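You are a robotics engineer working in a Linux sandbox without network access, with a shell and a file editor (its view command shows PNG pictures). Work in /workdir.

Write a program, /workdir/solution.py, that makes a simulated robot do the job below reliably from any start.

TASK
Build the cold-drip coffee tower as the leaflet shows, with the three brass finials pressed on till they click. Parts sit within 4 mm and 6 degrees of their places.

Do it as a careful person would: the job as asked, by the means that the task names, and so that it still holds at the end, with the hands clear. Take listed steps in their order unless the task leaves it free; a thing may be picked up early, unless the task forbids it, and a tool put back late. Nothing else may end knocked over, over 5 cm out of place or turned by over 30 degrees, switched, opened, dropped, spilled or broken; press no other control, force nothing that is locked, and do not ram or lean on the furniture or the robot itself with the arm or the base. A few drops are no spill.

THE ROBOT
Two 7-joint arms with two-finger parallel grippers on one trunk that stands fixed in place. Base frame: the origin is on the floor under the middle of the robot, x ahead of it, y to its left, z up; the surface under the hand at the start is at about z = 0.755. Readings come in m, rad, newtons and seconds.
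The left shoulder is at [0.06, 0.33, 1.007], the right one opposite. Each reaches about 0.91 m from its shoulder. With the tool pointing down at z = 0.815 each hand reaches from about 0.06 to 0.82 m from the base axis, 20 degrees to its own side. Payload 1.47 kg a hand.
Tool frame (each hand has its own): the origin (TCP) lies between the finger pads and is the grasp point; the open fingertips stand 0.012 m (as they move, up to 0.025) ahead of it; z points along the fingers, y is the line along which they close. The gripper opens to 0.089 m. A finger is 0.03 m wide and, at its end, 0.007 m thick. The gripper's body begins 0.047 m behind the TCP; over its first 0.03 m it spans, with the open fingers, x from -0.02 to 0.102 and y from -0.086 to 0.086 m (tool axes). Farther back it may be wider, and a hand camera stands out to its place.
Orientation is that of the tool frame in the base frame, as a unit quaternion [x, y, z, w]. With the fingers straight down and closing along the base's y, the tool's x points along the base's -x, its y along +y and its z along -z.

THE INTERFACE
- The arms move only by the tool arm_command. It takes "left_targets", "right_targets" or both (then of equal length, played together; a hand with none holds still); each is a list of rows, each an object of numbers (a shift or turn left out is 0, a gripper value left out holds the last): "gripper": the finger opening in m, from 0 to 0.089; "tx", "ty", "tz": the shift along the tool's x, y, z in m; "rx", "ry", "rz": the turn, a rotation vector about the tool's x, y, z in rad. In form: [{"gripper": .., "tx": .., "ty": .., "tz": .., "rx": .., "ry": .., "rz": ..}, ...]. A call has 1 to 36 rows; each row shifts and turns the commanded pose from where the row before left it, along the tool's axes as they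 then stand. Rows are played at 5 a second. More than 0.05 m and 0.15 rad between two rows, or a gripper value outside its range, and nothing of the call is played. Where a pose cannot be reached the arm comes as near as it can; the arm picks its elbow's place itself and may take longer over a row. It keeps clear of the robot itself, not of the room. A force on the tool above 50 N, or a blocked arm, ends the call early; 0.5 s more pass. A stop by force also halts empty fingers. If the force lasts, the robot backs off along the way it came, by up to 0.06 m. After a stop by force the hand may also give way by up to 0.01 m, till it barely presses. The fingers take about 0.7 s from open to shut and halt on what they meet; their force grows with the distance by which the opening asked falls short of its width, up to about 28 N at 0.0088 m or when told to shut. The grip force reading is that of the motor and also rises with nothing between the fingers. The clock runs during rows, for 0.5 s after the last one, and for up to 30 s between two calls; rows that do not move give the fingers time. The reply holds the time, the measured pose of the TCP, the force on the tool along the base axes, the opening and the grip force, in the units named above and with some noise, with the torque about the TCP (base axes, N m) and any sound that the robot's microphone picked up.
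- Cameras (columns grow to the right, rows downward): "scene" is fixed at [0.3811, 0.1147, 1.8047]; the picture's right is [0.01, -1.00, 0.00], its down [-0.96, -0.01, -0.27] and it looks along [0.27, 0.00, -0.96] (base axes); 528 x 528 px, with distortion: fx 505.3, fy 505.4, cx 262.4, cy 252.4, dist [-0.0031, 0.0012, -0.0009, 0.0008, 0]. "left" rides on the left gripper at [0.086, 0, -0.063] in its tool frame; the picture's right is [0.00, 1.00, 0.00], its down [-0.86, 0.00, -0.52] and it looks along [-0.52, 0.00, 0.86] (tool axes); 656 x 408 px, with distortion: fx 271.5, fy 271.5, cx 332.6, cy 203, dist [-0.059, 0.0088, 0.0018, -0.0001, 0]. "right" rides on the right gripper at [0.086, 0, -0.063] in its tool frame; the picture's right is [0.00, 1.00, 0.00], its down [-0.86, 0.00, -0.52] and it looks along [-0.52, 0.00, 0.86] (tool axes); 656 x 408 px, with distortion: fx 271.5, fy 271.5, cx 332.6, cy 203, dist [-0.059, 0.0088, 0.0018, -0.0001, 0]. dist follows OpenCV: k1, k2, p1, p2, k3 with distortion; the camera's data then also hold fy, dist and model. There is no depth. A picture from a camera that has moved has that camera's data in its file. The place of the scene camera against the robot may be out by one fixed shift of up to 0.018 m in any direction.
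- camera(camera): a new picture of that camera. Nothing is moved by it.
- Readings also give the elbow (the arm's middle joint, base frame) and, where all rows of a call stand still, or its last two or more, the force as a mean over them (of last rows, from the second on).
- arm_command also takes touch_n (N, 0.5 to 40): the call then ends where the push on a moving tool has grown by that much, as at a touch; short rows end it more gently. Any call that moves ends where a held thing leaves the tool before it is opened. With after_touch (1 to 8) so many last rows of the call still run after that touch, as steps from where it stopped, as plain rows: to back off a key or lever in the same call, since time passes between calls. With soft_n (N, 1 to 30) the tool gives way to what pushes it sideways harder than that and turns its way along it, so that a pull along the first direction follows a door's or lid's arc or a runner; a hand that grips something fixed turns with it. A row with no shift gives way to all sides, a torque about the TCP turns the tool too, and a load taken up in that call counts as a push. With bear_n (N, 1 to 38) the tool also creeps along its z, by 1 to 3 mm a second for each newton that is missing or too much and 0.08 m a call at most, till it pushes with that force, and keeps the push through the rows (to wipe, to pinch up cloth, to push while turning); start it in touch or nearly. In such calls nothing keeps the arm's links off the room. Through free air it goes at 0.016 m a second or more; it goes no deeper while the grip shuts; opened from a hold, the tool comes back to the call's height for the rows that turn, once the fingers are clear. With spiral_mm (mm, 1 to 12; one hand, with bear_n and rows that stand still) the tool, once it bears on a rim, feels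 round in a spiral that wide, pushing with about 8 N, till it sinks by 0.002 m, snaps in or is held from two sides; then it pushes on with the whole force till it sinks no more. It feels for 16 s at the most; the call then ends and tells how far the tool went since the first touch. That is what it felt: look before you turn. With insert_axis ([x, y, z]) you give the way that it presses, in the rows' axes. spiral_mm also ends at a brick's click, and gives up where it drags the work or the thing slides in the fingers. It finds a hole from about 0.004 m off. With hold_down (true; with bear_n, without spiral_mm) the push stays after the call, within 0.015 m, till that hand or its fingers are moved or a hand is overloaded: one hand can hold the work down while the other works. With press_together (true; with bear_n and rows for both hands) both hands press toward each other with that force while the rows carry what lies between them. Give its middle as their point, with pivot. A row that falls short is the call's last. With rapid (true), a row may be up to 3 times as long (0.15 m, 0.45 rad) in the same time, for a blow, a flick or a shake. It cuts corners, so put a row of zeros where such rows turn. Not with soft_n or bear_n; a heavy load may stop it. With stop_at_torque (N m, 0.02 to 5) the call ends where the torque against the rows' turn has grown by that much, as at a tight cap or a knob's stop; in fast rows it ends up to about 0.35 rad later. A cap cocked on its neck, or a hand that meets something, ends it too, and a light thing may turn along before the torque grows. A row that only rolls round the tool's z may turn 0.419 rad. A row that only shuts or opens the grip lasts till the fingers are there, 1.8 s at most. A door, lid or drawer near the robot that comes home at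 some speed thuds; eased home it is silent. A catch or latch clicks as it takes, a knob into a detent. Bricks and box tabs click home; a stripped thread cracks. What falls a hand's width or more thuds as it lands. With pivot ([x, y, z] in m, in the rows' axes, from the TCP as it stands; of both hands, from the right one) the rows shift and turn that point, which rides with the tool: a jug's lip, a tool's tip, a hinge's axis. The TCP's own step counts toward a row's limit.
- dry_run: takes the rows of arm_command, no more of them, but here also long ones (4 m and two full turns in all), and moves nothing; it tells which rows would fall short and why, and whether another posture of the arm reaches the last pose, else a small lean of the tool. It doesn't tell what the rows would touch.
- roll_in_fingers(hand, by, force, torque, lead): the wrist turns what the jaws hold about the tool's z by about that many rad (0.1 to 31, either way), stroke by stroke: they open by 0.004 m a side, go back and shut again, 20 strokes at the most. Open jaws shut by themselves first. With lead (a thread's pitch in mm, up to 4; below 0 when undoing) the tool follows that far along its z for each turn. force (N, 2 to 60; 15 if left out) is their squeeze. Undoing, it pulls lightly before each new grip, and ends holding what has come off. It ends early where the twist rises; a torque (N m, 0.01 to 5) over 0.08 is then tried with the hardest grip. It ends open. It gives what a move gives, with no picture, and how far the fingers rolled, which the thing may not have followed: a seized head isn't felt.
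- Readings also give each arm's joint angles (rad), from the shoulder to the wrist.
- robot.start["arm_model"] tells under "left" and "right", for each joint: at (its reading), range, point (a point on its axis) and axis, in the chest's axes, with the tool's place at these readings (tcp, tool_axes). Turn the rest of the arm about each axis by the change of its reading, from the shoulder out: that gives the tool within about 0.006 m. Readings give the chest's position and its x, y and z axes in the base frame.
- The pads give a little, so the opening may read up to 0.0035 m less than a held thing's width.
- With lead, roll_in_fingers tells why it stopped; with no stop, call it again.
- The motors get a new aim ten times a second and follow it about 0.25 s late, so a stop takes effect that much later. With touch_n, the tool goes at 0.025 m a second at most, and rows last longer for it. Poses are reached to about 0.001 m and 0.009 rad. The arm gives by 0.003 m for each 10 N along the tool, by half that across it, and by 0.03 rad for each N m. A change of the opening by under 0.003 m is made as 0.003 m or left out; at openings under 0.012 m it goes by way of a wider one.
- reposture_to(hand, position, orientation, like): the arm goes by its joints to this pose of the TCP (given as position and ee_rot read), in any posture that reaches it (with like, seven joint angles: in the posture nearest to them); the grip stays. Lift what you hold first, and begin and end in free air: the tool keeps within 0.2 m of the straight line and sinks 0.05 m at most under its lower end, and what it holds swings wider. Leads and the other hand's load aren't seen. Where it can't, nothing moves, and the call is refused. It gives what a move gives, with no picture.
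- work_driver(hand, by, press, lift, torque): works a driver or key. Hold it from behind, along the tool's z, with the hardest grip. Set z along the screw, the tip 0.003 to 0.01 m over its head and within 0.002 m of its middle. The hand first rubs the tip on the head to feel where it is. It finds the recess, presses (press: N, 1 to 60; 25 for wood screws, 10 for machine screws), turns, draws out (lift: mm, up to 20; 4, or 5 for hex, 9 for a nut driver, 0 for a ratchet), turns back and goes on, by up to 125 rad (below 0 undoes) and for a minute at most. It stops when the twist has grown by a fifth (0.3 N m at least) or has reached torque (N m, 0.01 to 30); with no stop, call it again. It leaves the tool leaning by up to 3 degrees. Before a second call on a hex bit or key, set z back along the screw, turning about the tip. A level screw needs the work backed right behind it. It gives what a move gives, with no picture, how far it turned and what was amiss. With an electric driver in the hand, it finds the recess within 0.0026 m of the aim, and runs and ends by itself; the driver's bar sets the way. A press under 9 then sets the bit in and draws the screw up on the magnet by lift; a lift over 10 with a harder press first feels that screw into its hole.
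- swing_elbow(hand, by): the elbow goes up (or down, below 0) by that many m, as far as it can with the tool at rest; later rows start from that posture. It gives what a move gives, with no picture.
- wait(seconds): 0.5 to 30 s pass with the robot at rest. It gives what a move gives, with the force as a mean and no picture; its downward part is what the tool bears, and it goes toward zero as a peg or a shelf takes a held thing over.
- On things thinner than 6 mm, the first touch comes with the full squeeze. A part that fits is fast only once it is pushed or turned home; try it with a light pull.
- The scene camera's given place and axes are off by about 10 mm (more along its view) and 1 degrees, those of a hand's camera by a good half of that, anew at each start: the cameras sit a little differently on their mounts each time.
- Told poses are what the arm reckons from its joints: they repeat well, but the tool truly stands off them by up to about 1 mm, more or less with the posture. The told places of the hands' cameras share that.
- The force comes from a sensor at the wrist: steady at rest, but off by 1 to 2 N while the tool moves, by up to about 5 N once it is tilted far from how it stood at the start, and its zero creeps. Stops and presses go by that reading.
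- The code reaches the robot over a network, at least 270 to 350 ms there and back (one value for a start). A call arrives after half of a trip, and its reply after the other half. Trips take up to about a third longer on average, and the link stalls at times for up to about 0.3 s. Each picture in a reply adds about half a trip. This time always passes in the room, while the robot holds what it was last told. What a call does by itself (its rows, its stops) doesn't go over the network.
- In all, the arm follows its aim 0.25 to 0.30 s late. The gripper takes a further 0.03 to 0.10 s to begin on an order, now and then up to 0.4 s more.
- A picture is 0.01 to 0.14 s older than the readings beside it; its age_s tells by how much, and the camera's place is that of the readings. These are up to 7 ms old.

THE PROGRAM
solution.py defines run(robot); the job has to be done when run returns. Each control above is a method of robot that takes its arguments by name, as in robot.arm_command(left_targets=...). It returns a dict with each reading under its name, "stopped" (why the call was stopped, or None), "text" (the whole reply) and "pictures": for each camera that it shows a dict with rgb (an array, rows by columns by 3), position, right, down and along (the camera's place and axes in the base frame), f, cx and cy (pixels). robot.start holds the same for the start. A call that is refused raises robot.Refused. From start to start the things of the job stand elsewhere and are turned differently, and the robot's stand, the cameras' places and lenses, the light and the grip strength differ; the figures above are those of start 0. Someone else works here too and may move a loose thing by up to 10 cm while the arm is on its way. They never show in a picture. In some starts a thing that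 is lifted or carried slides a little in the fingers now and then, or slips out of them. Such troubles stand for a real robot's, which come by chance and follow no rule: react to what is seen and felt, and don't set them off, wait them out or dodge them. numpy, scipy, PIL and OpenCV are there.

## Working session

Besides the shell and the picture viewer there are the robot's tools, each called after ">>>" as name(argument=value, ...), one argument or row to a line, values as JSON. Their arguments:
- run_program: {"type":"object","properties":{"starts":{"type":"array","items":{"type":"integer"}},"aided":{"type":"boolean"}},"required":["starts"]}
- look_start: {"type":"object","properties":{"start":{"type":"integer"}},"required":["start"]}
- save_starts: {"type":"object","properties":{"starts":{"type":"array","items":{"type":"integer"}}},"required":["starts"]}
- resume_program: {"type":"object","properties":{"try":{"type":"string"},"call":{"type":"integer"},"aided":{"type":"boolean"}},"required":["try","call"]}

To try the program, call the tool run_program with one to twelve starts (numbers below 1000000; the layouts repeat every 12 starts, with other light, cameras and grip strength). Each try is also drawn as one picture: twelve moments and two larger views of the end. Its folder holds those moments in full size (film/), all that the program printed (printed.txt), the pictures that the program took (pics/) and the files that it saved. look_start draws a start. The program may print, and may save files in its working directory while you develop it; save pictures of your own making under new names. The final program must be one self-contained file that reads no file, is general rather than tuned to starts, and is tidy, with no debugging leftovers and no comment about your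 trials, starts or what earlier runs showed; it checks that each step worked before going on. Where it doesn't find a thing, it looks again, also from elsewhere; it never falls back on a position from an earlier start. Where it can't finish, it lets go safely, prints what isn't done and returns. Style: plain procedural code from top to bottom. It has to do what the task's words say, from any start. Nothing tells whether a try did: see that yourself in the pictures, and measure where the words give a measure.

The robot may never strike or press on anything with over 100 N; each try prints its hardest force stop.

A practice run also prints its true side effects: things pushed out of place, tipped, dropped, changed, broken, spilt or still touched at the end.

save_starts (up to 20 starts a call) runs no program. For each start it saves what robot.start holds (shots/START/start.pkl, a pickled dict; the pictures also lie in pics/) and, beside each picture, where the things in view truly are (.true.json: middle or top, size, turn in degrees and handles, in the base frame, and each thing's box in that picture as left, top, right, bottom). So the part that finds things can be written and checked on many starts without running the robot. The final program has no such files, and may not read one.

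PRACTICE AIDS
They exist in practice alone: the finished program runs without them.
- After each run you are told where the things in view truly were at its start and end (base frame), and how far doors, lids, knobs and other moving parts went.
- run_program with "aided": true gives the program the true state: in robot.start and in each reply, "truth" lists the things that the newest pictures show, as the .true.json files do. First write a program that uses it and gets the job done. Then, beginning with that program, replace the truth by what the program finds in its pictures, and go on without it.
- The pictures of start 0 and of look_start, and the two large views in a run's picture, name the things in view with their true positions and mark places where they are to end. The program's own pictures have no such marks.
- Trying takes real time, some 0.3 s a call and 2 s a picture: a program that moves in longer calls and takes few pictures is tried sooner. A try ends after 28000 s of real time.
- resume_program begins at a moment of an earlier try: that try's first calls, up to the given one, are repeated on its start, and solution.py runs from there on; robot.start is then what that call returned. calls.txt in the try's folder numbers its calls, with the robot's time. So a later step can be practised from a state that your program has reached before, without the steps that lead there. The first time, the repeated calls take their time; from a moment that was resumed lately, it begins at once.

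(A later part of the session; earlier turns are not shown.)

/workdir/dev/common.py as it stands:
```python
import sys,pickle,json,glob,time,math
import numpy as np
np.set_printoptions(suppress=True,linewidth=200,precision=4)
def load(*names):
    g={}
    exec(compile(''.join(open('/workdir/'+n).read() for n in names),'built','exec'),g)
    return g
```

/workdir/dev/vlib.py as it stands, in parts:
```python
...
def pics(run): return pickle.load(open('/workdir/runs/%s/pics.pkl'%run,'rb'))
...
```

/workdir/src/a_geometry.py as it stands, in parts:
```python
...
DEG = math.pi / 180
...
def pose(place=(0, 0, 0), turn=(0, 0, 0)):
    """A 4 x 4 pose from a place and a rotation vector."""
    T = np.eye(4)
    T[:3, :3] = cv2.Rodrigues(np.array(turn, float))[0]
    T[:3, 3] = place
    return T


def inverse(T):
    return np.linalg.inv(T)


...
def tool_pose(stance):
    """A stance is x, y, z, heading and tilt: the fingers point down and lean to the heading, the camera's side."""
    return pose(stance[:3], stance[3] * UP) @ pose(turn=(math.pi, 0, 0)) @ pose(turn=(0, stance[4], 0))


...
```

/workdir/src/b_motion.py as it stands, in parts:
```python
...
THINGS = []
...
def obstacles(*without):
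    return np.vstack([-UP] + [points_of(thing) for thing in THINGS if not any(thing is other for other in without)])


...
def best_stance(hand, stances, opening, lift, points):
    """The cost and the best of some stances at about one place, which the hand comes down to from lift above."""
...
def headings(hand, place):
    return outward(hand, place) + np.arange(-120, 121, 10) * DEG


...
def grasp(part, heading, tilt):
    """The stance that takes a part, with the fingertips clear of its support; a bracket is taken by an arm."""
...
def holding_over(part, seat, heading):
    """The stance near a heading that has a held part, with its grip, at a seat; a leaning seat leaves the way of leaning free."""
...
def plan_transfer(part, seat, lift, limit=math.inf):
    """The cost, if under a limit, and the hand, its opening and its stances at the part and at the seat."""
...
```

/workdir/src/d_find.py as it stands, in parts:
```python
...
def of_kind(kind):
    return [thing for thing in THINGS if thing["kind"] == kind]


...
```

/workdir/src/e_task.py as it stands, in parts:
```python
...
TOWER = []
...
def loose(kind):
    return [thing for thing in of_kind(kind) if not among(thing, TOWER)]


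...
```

```bash
cd /workdir; grep -v "^ *[0-9.]*     " runs/008_start0/log.txt | cut -c1-170 | grep -v " pic " | head -70; cat > dev/p1.py <<'E'
from vlib import *
P=pics('008_start0'); p=P[-1]; THINGS[:]=p['things']; TOWER[:]=[t for t,f in zip(THINGS,p['tower']) if f]
part=loose('chamber')[0]; seat=TOWER[0]['pose']@pose((0,0,.122))
br=[t for t in of_kind('bracket') if t['pose'][2,3]>.8]; print(len(br))
print(plan_transfer(part,seat,.04))
pts=obstacles(part)
for t in (18,24,30,36,42):
    picks=[grasp(part,h,t*DEG) for h in headings('right',part['pose'][:3,3])]
    held={'kind':'chamber','grip':inverse(tool_pose(picks[0]))@part['pose']}
    pl=[holding_over(held,seat,h) for h in headings('right',seat[:3,3])]
    print(t,best_stance('right',picks,.07,.07,pts),best_stance('right',pl,.06,.04,pts))
E
cd dev; python p1.py
```

```text
  51.0 recognise 4 79 s 
  51.0 recognise 18 127 s 
 123.4 recognise 0 0 s []
 123.4 recognise 1 1 s [('pale post', [734.0, 472.0, 818.0], 0, 0.54)]
 123.4    base [675.9  92.1 754.9] 0.71 tilt 0 yaw 116 err [-1.1  0.1 -0.1] tilt 0.0/0 yaw -0.6
 123.4    leaflet [795.9 102.9 756.5] 0.70 tilt 0 yaw 0 no truth
 123.4    tray [ 638.9 -206.   755. ] 0.55 tilt 0 yaw -3 no truth
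 123.4    tray [638.8 400.1 755. ] 0.51 tilt 0 yaw 3 no truth
 123.4    dark post [688.6 327.4 760.1] 0.65 tilt 0 yaw 0 err [-0.4 -0.6  0.1] tilt 0.0/0
 123.4    dark post [683.5 521.9 760. ] 0.65 tilt 0 yaw -0 err [-0.5 -1.1  0. ] tilt 0.0/0
 123.4    lid [ 571.6 -294.7  759.5] 0.64 tilt 0 yaw -0 err [-1.4  1.3 -0.5] tilt 0.0/0
 123.4    finial [ 633.2 -157.1  760. ] 0.63 tilt 0 yaw 0 err [-0.8  0.9  0. ] tilt 0.0/0
 123.4    dark post [686.1 417.4 760.1] 0.63 tilt 0 yaw 0 err [-0.9 -0.6  0.1] tilt 0.0/0
 123.4    finial [ 631.8 -207.1  760. ] 0.62 tilt 0 yaw 0 no truth
 123.4    pale post [738.5 283.6 760.2] 0.61 tilt 0 yaw -0 err [-0.5 -0.4  0.2] tilt 0.0/0
 123.4    finial [ 630.3 -257.1  760. ] 0.59 tilt 0 yaw 0 no truth
 123.4    holder [ 564.6 -205.2  759.6] 0.56 tilt 0 yaw 0 no truth
 123.4    carafe [ 711.9 -114.6  759.5] 0.56 tilt 0 yaw 0 err [-1.1  0.4 -0.5] tilt 0.0/0
 123.4    nozzle [ 777.1 -201.2  754.7] 0.54 tilt 0 yaw -0 err [-1.9  0.8 -0.3] tilt 0.0/0
 123.4    bracket [602.2 334.2 759.9] 0.52 tilt 0 yaw 62 err [-0.9 -0.6 -0.1] tilt 0.0/0 yaw 0.5
 123.4    filter [ 577.1 -115.6  760.2] 0.51 tilt 0 yaw 0 err [-0.9  0.4  0.2] tilt 0.0/0
 123.4    bracket [567.  465.4 759.9] 0.51 tilt 0 yaw 1 err [-0.8 -0.4 -0.1] tilt 0.0/0 yaw 0.4
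 123.4    reservoir [ 706.6 -294.2  759.9] 0.50 tilt 0 yaw -0 err [-1.4  0.8 -0.1] tilt 0.0/0
 123.4    pale post [736.6 373.4 760. ] 0.48 tilt 0 yaw -0 err [-0.4 -0.6  0. ] tilt 0.0/0
 123.4    chamber [812.6  70.6 776. ] 0.45 tilt 90 yaw 91 err [102.3 309.6 -18. ] tilt 89.9/0
 123.4    pale post [734.3 471.6 760. ] 0.54 tilt 0 yaw -0 err [-0.7 -0.4 -0. ] tilt 0.0/0
 123.4 survey True pics 20 lacking [] real 347 s
 123.4 == carafe#1 right open 76.0 pick [ 708. -113.  811.] [-22.  24.] place [672.  91. 830.] [14. 24.] seat 0.3 s
 132.4   relocate True a 0.68 moved [ 1.  -0.3  0. ] err [-0.1  0.1 -0.5] tilt 0.0/0
 137.8   relocate True a 0.64 moved [-0.1 -0.1 -0. ] err [-0.2 -0.  -0.5] tilt 0.0/0
 148.0   grip carafe#1 a 0.64 slid [-0.5 -0.   0.1] err [-0.2  0.  -0.4] tilt 0.7/0
 148.0   tower True a 0.73 seat moved [-0.2  0.2 -0. ] err [-1.2  0.3 -0.2] tilt 0.0/0 yaw -0.6
 152.6   lower carafe#1 True tries 1 foot-seat [ 0.2  0.  -0.4]
 156.8   sits carafe#1 True ['a 0.62 off [2.1 1.3 0.7] tilt 0.9'] err [-1.2  0.3 -0.2] tilt 0.0/0
 156.8 == dark post#2 left open 42.0 pick [686. 329. 856.] [-30.  18.] place [738.  89. 875.] [-20.  18.] seat 0.4 s
 166.4   relocate True a 0.61 moved [ 0.   0.3 -0. ] err [-0.4 -0.3  0.1] tilt 0.0/0
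 171.6   relocate True a 0.57 moved [-0.3  0.2 -0. ] err [-0.7 -0.2  0.1] tilt 0.0/0
 179.6   grip dark post#2 a 0.50 slid [ 0.3  0.3 -0.7] err [-1.   0.7 -0.5] tilt 0.2/0
 179.6   tower True a 0.69 seat moved [-0.2  0.4  0. ] err [-1.4  0.8 -0.1] tilt 0.0/0 yaw -0.6
 184.7   lower dark post#2 True tries 1 foot-seat [ 0.6 -0.3 -0.3]
 188.9   sits dark post#2 True ['a 0.59 off [-0.7  0.1 -0.4] tilt 0.1'] err [-0.5  0.6 -0.1] tilt 0.0/0
 188.9 == dark post#3 left open 42.0 pick [684. 417. 855.] [ 8. 12.] place [645. 152. 874.] [-37.  12.] seat 0.2 s
 194.1   relocate True a 0.63 moved [-0. -0. -0.] err [-0.9 -0.6  0.1] tilt 0.0/0
 199.5   relocate True a 0.67 moved [ 0.   0.2 -0. ] err [-0.9 -0.4  0. ] tilt 0.0/0
 207.0   grip dark post#3 a 0.49 slid [ 0.2  0.4 -0.5] err [-0.6  0.9  0. ] tilt 0.4/1
 207.0   tower True a 0.66 seat moved [-0.2 -0.3 -0. ] err [-1.6  0.4 -0.2] tilt 0.0/0 yaw -0.7
 212.2   lower dark post#3 True tries 1 foot-seat [ 0.5 -0.7 -0.5]
 216.4   sits dark post#3 True ['a 0.49 off [ 0.2 -0.8  0.2] tilt 0.2'] err [-1.4  1.7 -0.2] tilt 0.0/0
 216.4 == dark post#4 left open 42.0 pick [682. 521. 855.] [17. 12.] place [637.  39. 874.] [-7. 12.] seat 0.8 s
 221.6   relocate True a 0.65 moved [-0.1  0.1 -0. ] err [-0.6 -0.9  0. ] tilt 0.0/0
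 226.9   relocate True a 0.67 moved [-0.1  0.3 -0. ] err [-0.7 -0.7 -0. ] tilt 0.0/0
 238.6   grip dark post#4 a 0.50 slid [-0.1 -0.  -0.2] err [-0.6 -0.2 -0.1] tilt 0.1/0
 238.6   tower True a 0.62 seat moved [-0.  -0.1 -0. ] err [-1.6  0.3 -0.2] tilt 0.0/0 yaw -0.7
 243.9   lower dark post#4 True tries 1 foot-seat [ 0.4  0.6 -0.1]
 248.1   sits dark post#4 True ['a 0.48 off [ 1.4  0.8 -0.1] tilt 0.3'] err [-1.7  0.3 -0.2] tilt 0.0/0
 248.1 == bracket#5 left open 40.0 pick [624. 375. 790.] [-118.   24.] place [655. 134. 909.] [-64.  24.] seat 0.6 s
 254.9   relocate True a 0.52 moved [-0.  -0.5 -0. ] err [-1.  -1.1 -0.1] tilt 0.0/0 yaw 0.4
 276.1 recognise 1 1 s [('bracket', [650.0, 333.0, 765.0], 0, 0.56)]
 276.1 == bracket#5 left open 40.0 pick [543. 505. 790.] [-59.  30.] place [655. 134. 909.] [-64.  30.] seat 1.2 s
 282.0   relocate True a 0.52 moved [ 0.2 -0.7 -0. ] err [-0.5 -1.1 -0.1] tilt 0.0/0 yaw 0.4
 287.2   relocate True a 0.49 moved [ 0.1  0.  -0. ] err [-0.5 -1.1 -0.1] tilt 0.0/0 yaw 0.5
 297.5   grip bracket#5 a 0.53 slid [-0.3  0.3 -1.8] err [-0.4 -0.5 -2.3] tilt 0.2/0 yaw 0.3
 297.5   tower True a 0.67 seat moved [-0.2  0.   0. ] err [-1.8  0.4 -0.2] tilt 0.0/0 yaw -0.7
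 303.3   lower bracket#5 True tries 1 foot-seat [ 0.5 -0.3 -1.9]
 306.7   sits bracket#5 True ['a 0.51 off [ 0.4 -0.1 -1.7] tilt 0.5'] err [-0.6  0.2 -0.2] tilt 0.0/0 yaw 0.3
1
(np.float64(115.78241614006262), {'hand': 'left', 'opening': 0.07200000000000001, 'pick': array([ 0.8122,  0.124 ,  0.7884,  1.5783, -0.4189]), 'place': array([ 0.6776,  0.1045,  0.9303, -1.7649,  1.151 ])})
18 (np.float64(94.08143602315731), array([0.8108, 0.1165, 0.7877, 1.1872, 0.3142])) (np.float64(36.975524061833205), array([ 0.6741,  0.0806,  0.9286, -1.4928, -1.2557]))
24 (np.float64(88.93646407366688), array([0.8101, 0.1167, 0.7884, 1.1872, 0.4189])) (np.float64(34.23898664136236), array([ 0.6742,  0.0799,  0.9303, -1.4928, -1.151 ]))
30 (np.float64(84.29235815946032), array([0.811 , 0.1176, 0.7888, 1.3618, 0.5236])) (np.float64(33.119727731417406), array([ 0.6661,  0.1014,  0.9312,  2.5215, -1.0463]))
36 (np.float64(80.92333915137141), array([0.8112, 0.1174, 0.7889, 1.3618, 0.6283])) (np.float64(29.10008644505069), array([ 0.666 ,  0.1015,  0.9322,  2.5215, -0.9416]))
42 (np.float64(77.37203919084396), array([0.8105, 0.1162, 0.7887, 1.1872, 0.733 ])) (np.float64(24.228123125910507), array([ 0.6662,  0.1015,  0.9329,  2.5215, -0.8368]))
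```

```bash
cd /workdir && ls && wc -l src/*.py && cat src/a_geometry.py
```

```text
__pycache__
dev
pics
runs
shots
solution.py
src
start0
v
  212 src/a_geometry.py
  300 src/b_motion.py
  205 src/c_vision.py
  189 src/d_find.py
  345 src/e_task.py
 1251 total
"""Builds the cold-drip coffee tower with two arms and their hand cameras."""
import math

import cv2
import numpy as np
from scipy.spatial import cKDTree
from scipy.spatial.transform import Rotation

MM = 0.001
DEG = math.pi / 180
UP = np.array([0.0, 0.0, 1.0])
HANDS = ("left", "right")
SHOULDER = {"left": np.array([0.06, 0.33, 1.007]), "right": np.array([0.06, -0.33, 1.007])}
TABLE = 0.755
TRAY_FLOOR = 0.760
PIN_CIRCLE = 65
THIRDS = (0, 120 * DEG, 240 * DEG)


# ---------------------------------------------------------------- poses

def pose(place=(0, 0, 0), turn=(0, 0, 0)):
    """A 4 x 4 pose from a place and a rotation vector."""
    T = np.eye(4)
    T[:3, :3] = cv2.Rodrigues(np.array(turn, float))[0]
    T[:3, 3] = place
    return T


def inverse(T):
    return np.linalg.inv(T)


def apply(T, points):
    return np.asarray(points) @ T[:3, :3].T + T[:3, 3]


def shifted(T, by):
    moved = T.copy()
    moved[:3, 3] += by
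    return moved


def turn_between(A, B):
    """The rotation vector, in the axes of A, that turns A into B."""
    return Rotation.from_matrix(A[:3, :3].T @ B[:3, :3]).as_rotvec()


def blend(A, B, share):
    T = A @ pose(turn=share * turn_between(A, B))
    T[:3, 3] = A[:3, 3] + share * (B[:3, 3] - A[:3, 3])
    return T


def tool_pose(stance):
    """A stance is x, y, z, heading and tilt: the fingers point down and lean to the heading, the camera's side."""
    return pose(stance[:3], stance[3] * UP) @ pose(turn=(math.pi, 0, 0)) @ pose(turn=(0, stance[4], 0))


def raised(stance, by):
    return stance + np.array([0, 0, by, 0, 0])


def unit(v):
    return v / np.maximum(np.linalg.norm(v, axis=-1, keepdims=True), 1e-12)


def level(angle):
    return np.array([math.cos(angle), math.sin(angle), 0.0])


def azimuth(v):
    return math.atan2(v[1], v[0])


def nearest_turn(angle, near, period=2 * math.pi):
    """The angle, changed by whole periods so that it comes nearest to another."""
    return angle + period * round((near - angle) / period)


def tilt_of(T):
    return math.acos(min(1, max(-1, T[2, 2])))


def level_distance(a, b):
    return math.hypot(a[0] - b[0], a[1] - b[1])


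# ---------------------------------------------------------------- shapes, in mm from the middle of the foot

def lathe(*profile, at=(0, 0)):
    """A turned solid; its (radius, height) profile runs outwards at the foot and inwards at the top."""
    return np.array([*at, 0.0]) * MM, np.array(profile, float) * MM


def box(xs, ys, zs, frame=np.eye(4)):
    low, high = np.sort(np.array([xs, ys, zs], float).T, axis=0) * MM
    return frame @ pose((low + high) / 2), (high - low) / 2


def post(length):
    return [lathe((0, 0), (11, 0), (11, length - 2), (10.5, length), (4, length), (4, length + 20), (2.6, length + 24), (0, length + 24))]


PINS = [PIN_CIRCLE * level(a)[:2] for a in THIRDS]
HUB = lathe((18, 0), (29.2, 0), (29.2, 10), (18, 10), (18, 0))
SHAPES = {
    "base": {"lathes": [lathe((0, 0), (88, 0), (88, 4), (86.5, 5), (86.5, 20), (84, 24), (33.2, 24), (33.2, 29), (30, 29), (30, 24), (0, 24))]
             + [lathe((4, 24), (4, 36), (2.6, 40), (0, 40), at=pin) for pin in PINS]},
    "carafe": {"lathes": [lathe((0, 0), (27, 0), (28, 4), (28, 58), (22.5, 72), (23.5, 83), (21, 83))]},
    "dark post": {"lathes": post(100)},
    "pale post": {"lathes": post(92)},
    "hub": {"lathes": [HUB]},
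    "bracket": {"lathes": [HUB]
                + [lathe((4.7, 0), (12.5, 0), (12.5, 10), (4.7, 10), (4.7, 0), at=pin) for pin in PINS],
                "boxes": [box((27, 58), (-10, 10), (0, 10), pose(turn=a * UP)) for a in THIRDS]},
    "chamber": {"lathes": [lathe((0, 0), (16.7, 0), (16.7, 12), (25, 12), (26, 15), (26, 68), (23, 68))]},
    "filter": {"lathes": [lathe((0, 0), (22, 0), (22, 3), (2, 3), (2, 53), (6.2, 53), (6.2, 65), (5.3, 66), (0, 66))]},
    "finial": {"lathes": [lathe((0, 0), (9.7, 0), (9.7, 16.5), (9, 20.1), (6.9, 23.3), (3.7, 25.4), (0, 26))]},
    "nozzle": {"lathes": [lathe((0, 0), (2.7, 0), (2.7, 12), (16.7, 12), (16.7, 22), (20.8, 22), (20.8, 25), (13.4, 25),
                                (13.4, 41), (9.1, 41), (9.1, 27), (0, 27))]},
    "reservoir": {"lathes": [lathe((0, 0), (8, 0), (8, 14), (13, 14), (28, 23), (28, 86), (25, 86))]},
    "lid": {"lathes": [lathe((0, 0), (24, 0), (24, 6), (28.5, 6), (28.5, 12), (8, 12), (8, 25), (6, 27), (0, 27))]},
    "holder": {"lathes": [lathe((21, 0), (21, 28), (18, 28), (18, 0))]},
    "peg": {"lathes": [lathe((4, 0), (4, 14), (0, 14))]},
    "collar": {"lathes": [lathe((13, 0), (13, 14), (9, 14), (9, 0))]},
    "tray": {"boxes": [box((122 * side, 125 * side), (-140, 140), (0, 12)) for side in (-1, 1)]
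             + [box((-115, 115), (147 * side, 150 * side), (0, 12)) for side in (-1, 1)]},
    "leaflet": {"boxes": [box((0, 3), (-210, 210), (0, 297), pose(turn=(0, 30 * DEG, 0)))]},
}


def fingertip(opening):
    """How far the fingertips stand ahead of the tool's origin."""
    return 0.0245 - 2.7 * (opening - 0.021) ** 2


def hand_boxes(opening):
    """The hand as boxes in the tool frame, the fingers first."""
    gap, tip = opening / 2 / MM, fingertip(opening) / MM
    boxes = []
    for xs, ys, zs in (((-15.5, 15.5), (gap, gap + 6.5), (tip - 40, tip)),
                       ((-7, 7), (gap, gap + 13), (tip - 40, tip - 17)),
                       ((-19, 19), (gap, gap + 16), (tip - 62, tip - 38)),
                       ((-12, 12), (gap, gap + 29), (tip - 62, tip - 47)),
                       ((-12, 12), (gap, gap + 42), (-100, tip - 57))):
        boxes += [box(xs, side * np.array(ys), zs) for side in (-1, 1)]
    return boxes + [box((-33, 33), (-53, 53), (-100, -47)), box((-40, 40), (-55, 55), (-190, -100)),
                    box((-50, 50), (-50, 50), (-300, -190)), box((66, 112), (-20, 20), (-102, -56)),
                    box((30, 80), (-8, 8), (-130, -80))]


def surface_points(shape, spacing):
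    """Points all over a shape."""
    points = []
    for centre, profile in shape.get("lathes", ()):
        for a, b in zip(profile, profile[1:]):
            for r, z in np.linspace(a, b, 2 + int(np.linalg.norm(b - a) / spacing)):
                angles = np.linspace(0, 2 * math.pi, 4 + int(2 * math.pi * r / spacing), endpoint=False)
                points.append(centre + np.c_[r * np.cos(angles), r * np.sin(angles), np.full(len(angles), z)])
    for frame, half in shape.get("boxes", ()):
        axes = [np.linspace(-h, h, 2 + int(2 * h / spacing)) for h in half]
        points.append(apply(frame, np.stack(np.meshgrid(*axes), -1).reshape(-1, 3)))
    return np.vstack(points)


for name, outline in SHAPES.items():
    outline["points"] = surface_points(outline, 0.012 if name in ("leaflet", "base", "tray") else 0.005)
    outline["height"] = outline["points"][:, 2].max()
    outline["radius"] = np.linalg.norm(outline["points"][:, :2], axis=1).max()
    outline["middle"] = outline["height"] / 2 * UP
    inner = outline["points"] if name in ("bracket", "hub") else outline["middle"] + 0.8 * (outline["points"] - outline["middle"])
    outline["probes"] = np.random.default_rng(0).choice(inner, 30)
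    outline["reach"] = np.linalg.norm(outline["points"] - outline["middle"], axis=1).max()


def points_of(thing):
    return apply(thing["pose"], SHAPES[thing["kind"]]["points"])


def middle_of(thing):
    return apply(thing["pose"], SHAPES[thing["kind"]]["middle"])


def box_distance(boxes, points):
    """The least distance from any of the points to any of the boxes; below zero inside."""
    least = 1.0
    for frame, half in boxes if len(points) else ():
        beyond = np.abs((points - frame[:3, 3]) @ frame[:3, :3]) - half
        distance = np.linalg.norm(np.maximum(beyond, 0), axis=1) + np.minimum(beyond.max(axis=1), 0)
        least = min(least, distance.min())
    return least


def arm_posture(hand, tool):
    """Stretch (1 is straight), wrist joints 5 to 7, wrist and elbow with the elbow up."""
    axis = tool[:3, 2]
    flange = tool[:3, 3] - 0.247 * axis - SHOULDER[hand]
    out = level(azimuth(flange))
    offset = unit(out + 0.3 * UP - (out + 0.3 * UP) @ axis * axis)
    for _ in range(8):
        wrist = flange - 0.076 * offset
        span, out = np.linalg.norm(wrist), level(azimuth(wrist))
        slope = math.asin(wrist[2] / span) - math.acos(np.clip((span ** 2 + 0.0347) / (0.7024 * span), -1, 1))
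        forearm = out * math.cos(slope - 0.2225) + UP * math.sin(slope - 0.2225)
        bend = math.atan2(forearm @ offset, forearm @ axis)
        offset = unit(offset + 2 * (forearm - forearm @ axis * axis))
    elbow = wrist - 0.3512 * (out * math.cos(slope) + UP * math.sin(slope))
    hinge = np.cross(offset, axis)
    roll = math.acos(np.clip(hinge @ np.cross(UP, out), -1, 1))
    spin = math.atan2(offset @ tool[:3, 1], offset @ tool[:3, 0])
    return span / 0.6489, roll, bend, spin, wrist + SHOULDER[hand], elbow + SHOULDER[hand]
```

```bash
cd /workdir && cat src/b_motion.py
```

```text
# ---------------------------------------------------------------- moving

RIG = {}
THINGS = []
PARK = {"left": np.array([0.45, 0.45, 1.05, 0, 25 * DEG]), "right": np.array([0.45, -0.45, 1.05, 0, 25 * DEG])}
PARK_JOINTS = [-0.33, -0.55, 0, 2.45, 0.17, 0.83, -0.45]
OPEN = 0.089
STILL = {"tz": 0.0}
DEAD_BAND = np.diag([0.0005] * 3 + [0.004] * 3) ** 2


def reading(hand, name):
    return np.array(RIG["now"][hand + "_" + name])


def tool(hand):
    return pose(reading(hand, "position"), Rotation.from_quat(reading(hand, "ee_rot")).as_rotvec())


def stance_of(T, near=0.0):
    return np.array([*T[:3, 3], nearest_turn(azimuth(T[:3, 1]) + math.pi / 2, near), math.atan2(T[2, 0], -T[2, 2])])


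def aimed(hand):
    """The stance that the hand has been told to keep."""
    return stance_of(RIG[hand]["aim"], RIG[hand]["heading"])


def along(stances, step, swing):
    """The stances on the way through the given ones, at most a step and a swing apart."""
    way = []
    for a, b in zip(stances, stances[1:]):
        count = math.ceil(max(np.linalg.norm((b - a)[:3]) / step, np.linalg.norm((b - a)[3:]) / swing, 1e-6))
        way += list(np.linspace(a, b, count + 1)[1:])
    return way


def order(control, **arguments):
    """Calls a control of the robot and listens for clicks; tells whether it ran to its end."""
    try:
        RIG["now"] = getattr(RIG["robot"], control)(**arguments)
    except RIG["robot"].Refused:
        return False
    RIG["clicked"] |= any(sound in str(RIG["now"].get("heard")) for sound in ("snap", "click"))
    return not RIG["now"].get("stopped")


def play(hand, rows, **options):
    return all(order("arm_command", **{hand + "_targets": rows[first:first + 36]}, **options) for first in range(0, len(rows), 36))


def track_aim(hand, aim, finished):
    """Rows add to the commanded pose, which readings show only within a dead band: a Kalman filter follows it."""
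    reached, moved = tool(hand), aim[:3, 3] - RIG[hand]["aim"][:3, 3]
    off = np.r_[reached[:3, 3] - aim[:3, 3], aim[:3, :3] @ turn_between(aim, reached)]
    lever = np.eye(6)
    lever[:3, 3:] = np.cross(np.eye(3), -moved)
    drift = 0.0002 + 0.001 * np.linalg.norm(moved) + (0 if finished else 0.0005)
    doubt = lever @ RIG[hand]["doubt"] @ lever.T + np.diag([drift] * 3 + [0.0005] * 3) ** 2
    if np.linalg.norm(off[:3]) > 0.006 or np.linalg.norm(off[3:]) > 0.04:
        doubt = doubt + 400 * DEAD_BAND
    gain = doubt @ np.linalg.inv(doubt + DEAD_BAND)
    change = gain @ off
    RIG[hand]["aim"] = shifted(aim @ pose(turn=aim[:3, :3].T @ change[3:]), change[:3])
    RIG[hand]["doubt"] = doubt - gain @ doubt


def glide(hand, stances, step=0.035, settle=2, opening=None, pressing=False, **options):
    """Moves through the stances in straight lines; tells whether nothing stopped it."""
    aim, rows, corners = RIG[hand]["aim"], [], [aimed(hand), *stances]
    for stance in along(corners, step, 0.13):
        goal = tool_pose(stance)
        change = [*(inverse(aim) @ goal)[:3, 3], *turn_between(aim, goal)]
        rows.append(dict(zip(("tx", "ty", "tz", "rx", "ry", "rz"), map(float, change))))
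        aim = goal
    if opening is not None:
        rows[0]["gripper"] = float(min(opening, OPEN))
    finished, end = play(hand, rows + [STILL] * settle, **options), corners[-1]
    if not finished:
        reached = tool(hand)
        end = min([corners[0], *along(corners, 0.0003, 0.003)],
                  key=lambda stance: np.linalg.norm((stance - stance_of(reached, stance[3])) * (1, 1, 1, 0.1, 0.1)))
    RIG[hand]["heading"] = end[3]
    if pressing and finished:
        RIG[hand]["aim"] = aim
    else:
        track_aim(hand, tool_pose(end), finished)
    return finished


def set_fingers(hand, opening):
    play(hand, [{"gripper": float(np.clip(opening, 0, OPEN))}, STILL])


def reposture(hand):
    """Takes the parked stance with the elbow up and the wrist straight."""
    place = tool_pose(PARK[hand])
    order("reposture_to", hand=hand, position=place[:3, 3].tolist(), like=PARK_JOINTS,
          orientation=Rotation.from_matrix(place[:3, :3]).as_quat().tolist())
    RIG[hand].update(aim=tool(hand), doubt=DEAD_BAND, heading=0.0)


def raise_elbow(hand):
    """Brings the elbow back up, where the planner expects it."""
    sag = arm_posture(hand, tool(hand))[5][2] - reading(hand, "elbow")[2]
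    if sag > 0.03:
        order("swing_elbow", hand=hand, by=float(sag))
        play(hand, [STILL] * 2)
        track_aim(hand, RIG[hand]["aim"], False)


# ---------------------------------------------------------------- planning ways

def obstacles(*without):
    return np.vstack([-UP] + [points_of(thing) for thing in THINGS if not any(thing is other for other in without)])


def outward(hand, place):
    return azimuth(place[:3] - SHOULDER[hand])


def strain(hand, stance):
    """How awkward a stance is for the arm: 0 is easy, above 1 it is out of the question."""
    stretch, roll, bend, spin = arm_posture(hand, tool_pose(stance))[:4]
    return max(0, (stretch - 0.88) / 0.095, (roll - 0.9) / 0.7, (0.65 - bend) / 0.4, (abs(spin) - 1.7) / 1.2)


def room(hand, stance, boxes, points):
    """The least distance of hand and forearm from the points, and of all but the fingertips from the trays."""
    T = tool_pose(stance)
    near = apply(inverse(T), points)
    near = near[(np.abs(near[:, :2] - (0.03, 0)) < 0.13).all(axis=1) & (near[:, 2] < 0.07)]
    wrist, elbow = arm_posture(hand, T)[4:]
    share = np.clip((points - wrist) @ (elbow - wrist) / 0.123, 0, 1)
    forearm = np.linalg.norm(points - wrist - share[:, None] * (elbow - wrist), axis=1).min(initial=1) - 0.085
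    lowest = min(T[2] @ frame[:, 3] - np.abs(T[2, :3]) @ half for frame, half in boxes[2:]) if T[2, 3] < 0.9 else T[2, 3]
    return min(box_distance(boxes, near), forearm, lowest - TRAY_FLOOR, 0.04)


def route(hand, goal, opening, load=None):
    """Stances that lead to the goal on a low, clear way; the load is the thing in the hand."""
    start, boxes, points = aimed(hand), hand_boxes(opening), obstacles(load)
    tree = cKDTree(points)
    carried = apply(load["grip"], SHAPES[load["kind"]]["points"]) if load else fingertip(opening) * UP[None]

    def margin(stance):
        held = apply(tool_pose(stance), carried)
        gap = min(tree.query(held, distance_upper_bound=0.04)[0].min(), held[:, 2].min() - TRAY_FLOOR)
        return min(gap, room(hand, stance, boxes, points))

    ends = [(stance, margin(stance), strain(hand, stance)) for stance in (start, goal)]
    ways = [[goal]]
    for height in np.arange(min(start[2], goal[2]), max(start[2], goal[2], 1.0) + 0.2, 0.025):
        first, last = (raised(stance, max(0, height - stance[2])) for stance in (start, goal))
        ways.append([first, last, goal])
        for back, upright in ((0.0, 0.4), (0.1, 1), (0.1, 0.4), (0.18, 0.4)):
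            middle = (first + last) / 2 * (1, 1, 1, 1, upright) - (back, 0, 0, 0, 0)
            ways.append([first, middle, last, goal])
        if max(start[4], goal[4]) > 40 * DEG:
            ways.append([first, np.r_[first[:4], min(first[4], 20 * DEG)], np.r_[last[:4], min(last[4], 20 * DEG)], last, goal])
    best = (math.inf, None)
    for length, way in sorted(((len(along([start, *way], 0.01, 0.04)), way) for way in ways), key=lambda pair: pair[0]):
        cost = length * 0.01
        for stance in along([start, *way], 0.02, 0.12):
            if cost >= best[0]:
                break
            wanted = min(0.025, *(gap + 0.15 * level_distance(stance, end) for end, gap, _ in ends))
            excess = strain(hand, stance) - max(0.9, *(awkward for _, _, awkward in ends))
            cost = max(cost, length * 0.01 + 150 * max(0, wanted - 0.002 - margin(stance)) + 5 * max(0, excess))
        if cost < best[0]:
            best = (cost, way)
    return best[1]


def travel(hand, goal, opening=None, load=None):
    """Goes to a stance round all that is known; tells whether the hand got there."""
    arrived = glide(hand, route(hand, goal, max(reading(hand, "width"), opening or 0), load), opening=opening, settle=3)
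    if arrived:
        raise_elbow(hand)
    return arrived and np.linalg.norm(tool(hand)[:3, 3] - goal[:3]) < 0.01


def park(hand):
    if np.linalg.norm(aimed(hand) - PARK[hand]) > 0.05:
        travel(hand, PARK[hand])
    if np.abs(reading(hand, "joint angles") - PARK_JOINTS).max() > 0.45:
        reposture(hand)


def make_way_for(hand):
    park(HANDS[hand == "left"])


def best_stance(hand, stances, opening, lift, points):
    """The cost and the best of some stances at about one place, which the hand comes down to from lift above."""
    boxes, choices, best = hand_boxes(opening), [], (math.inf, None)
    for stance in stances:
        awkward = max(strain(hand, stance), strain(hand, raised(stance, lift)))
        choices.append((awkward ** 2 + 20 * max(0, awkward - 1) + 0.1 * (stance[3] - outward(hand, stance)) ** 2, stance))
    for cost, stance in sorted(choices, key=lambda pair: pair[0]):
        if cost < best[0]:
            tips = apply(tool_pose(stance), finger_corners(opening))[:, 2].min()
            apart = np.linalg.norm(points[:, :2] - stance[:2], axis=1)
            near = points[(apart < 0.5) & ((points[:, 2] > tips - 0.001) | (apart > 0.045 + opening / 2))]
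            gap = min(room(hand, raised(stance, up), boxes, near) for up in (0, 0.02, 0.045, max(lift, 0.07)))
            cost += (max(0, 0.018 - gap) / 0.012) ** 2 + 3000 * max(0, 0.002 - gap)
            best = min(best, (cost, stance), key=lambda pair: pair[0])
    return best


# ---------------------------------------------------------------- planning grasps

# Width where the fingers take a part, lowest height for a fingertip, and the middle of the contact; in mm.
GRIPS = {"carafe": (56, 26, 43), "dark post": (22, 68, 86), "pale post": (22, 60, 78), "bracket": (20, 1.5, 10),
         "chamber": (52, 30, 48), "filter": (12.6, 50, 60), "finial": (19, 3, 11), "nozzle": (26.4, 27, 35),
         "reservoir": (56, 38, 56), "lid": (16, 14, 21)}
ABOVE = 0.07


def finger_corners(opening):
    return np.array([(x, 0, fingertip(opening) - back) for x in (-0.0155, 0.0155) for back in (0, 0.03)])


def fallen(part):
    return tilt_of(part["pose"]) > 20 * DEG


def aligned(part, heading):
    """The nearest heading from which the fingers close squarely on a part."""
    if part["kind"] == "bracket":
        return nearest_turn(azimuth(part["pose"][:3, 0]) + math.pi, heading, THIRDS[1])
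    return nearest_turn(azimuth(part["pose"][:3, 2]), heading, math.pi) if fallen(part) else heading


def headings(hand, place):
    return outward(hand, place) + np.arange(-120, 121, 10) * DEG


def distinct(stances):
    return list({round(stance[3], 4): stance for stance in stances}.values())


def grasp(part, heading, tilt):
    """The stance that takes a part, with the fingertips clear of its support; a bracket is taken by an arm."""
    at, (width, floor, middle) = part["pose"], np.array(GRIPS[part["kind"]]) * MM
    contact = apply(at, middle * UP) - level(heading) * (0.0426 if part["kind"] == "bracket" else 0)
    rise = min(contact[2] - points_of(part)[:, 2].min() - 0.0015, 0.014) if fallen(part) else middle - floor
    slope, side = math.tan(max(abs(tilt), 1e-6)), 1 if tilt >= 0 else -1
    ahead = (min(rise / slope, 0.031 / math.cos(tilt) - rise * slope) - rise * slope) / 2
    corner = contact - rise * UP - side * ahead * level(heading)
    stance = np.array([*apply(tool_pose([*corner, heading, tilt]), (side * 0.0155, 0, -fingertip(width))), heading, tilt])
    if fallen(part):
        lowest = apply(inverse(at) @ tool_pose(stance), finger_corners(width))[:, 2].min()
        stance[:2] += max(0, floor - lowest) * at[:2, 2] / max(at[:2, 2] @ at[:2, 2], 0.5)
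    return stance


def purchase(part, stance):
    """How deep the middle of the contact lies between the finger pads."""
    width, _, middle = np.array(GRIPS[part["kind"]]) * MM
    x, _, z = apply(inverse(tool_pose(stance)) @ part["pose"], middle * UP)
    return min(0.0155 - abs(x), fingertip(width) - z)


def holding_over(part, seat, heading):
    """The stance near a heading that has a held part, with its grip, at a seat; a leaning seat leaves the way of leaning free."""
    grip = part["grip"]
    tilt = math.atan2(grip[0, 2], -grip[2, 2])
    tilt -= math.copysign(tilt_of(seat), tilt)
    if part["kind"] == "bracket":
        own = azimuth((tool_pose([0, 0, 0, 0, tilt]) @ grip)[:3, 0])
        heading = nearest_turn(azimuth(seat[:3, 0]) - own, heading, THIRDS[1])
    return np.array([*(seat[:3, 3] - apply(tool_pose([0, 0, 0, heading, tilt]), grip[:3, 3])), heading, tilt])


def plan_transfer(part, seat, lift, limit=math.inf):
    """The cost, if under a limit, and the hand, its opening and its stances at the part and at the seat."""
    width, points, best = GRIPS[part["kind"]][0] * MM, obstacles(part), (limit, None)
    own = "left" if part["pose"][1, 3] > seat[1, 3] else "right"
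    tilts = range(-24 if fallen(part) else 24 if part["kind"] == "bracket" else 0, 61, 6)
    for hand in sorted(HANDS, key=lambda hand: hand != own):
        for tilt in sorted(np.array(tilts) * DEG, key=lambda tilt: abs(tilt - 15 * DEG)):
            picks = distinct(grasp(part, aligned(part, heading), tilt) for heading in headings(hand, part["pose"][:3, 3]))
            picks = [pick for pick in picks if abs(pick[3] - outward(hand, pick)) <= math.pi]
            for group in [[pick] for pick in picks] if fallen(part) else [picks]:
                held = {"kind": part["kind"], "grip": inverse(tool_pose(group[0])) @ part["pose"]}
                places = distinct(holding_over(held, seat, heading) for heading in headings(hand, seat[:3, 3]))
                cost = 0.8 * (places[0][4] - 15 * DEG) ** 2 + (hand != own) * (0.2 + 3 * abs(part["pose"][1, 3] - seat[1, 3]))
                cost += 1000 * max(0, 0.004 - purchase(part, group[0])) if fallen(part) else 0
                if cost >= best[0] or not -30 * DEG < places[0][4] < 92 * DEG:
                    continue
                placing, place = best_stance(hand, places, width + 0.008, lift, points)
                for spare, extra in ((0.02, 0), (0.009, 1.5)):
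                    if cost + placing + extra < best[0]:
                        picking, pick = best_stance(hand, group, width + spare - 0.002, ABOVE, points)
                        plan = {"hand": hand, "opening": width + spare, "pick": pick, "place": place}
                        best = min(best, (cost + placing + extra + picking, plan), key=lambda pair: pair[0])
    return best
```

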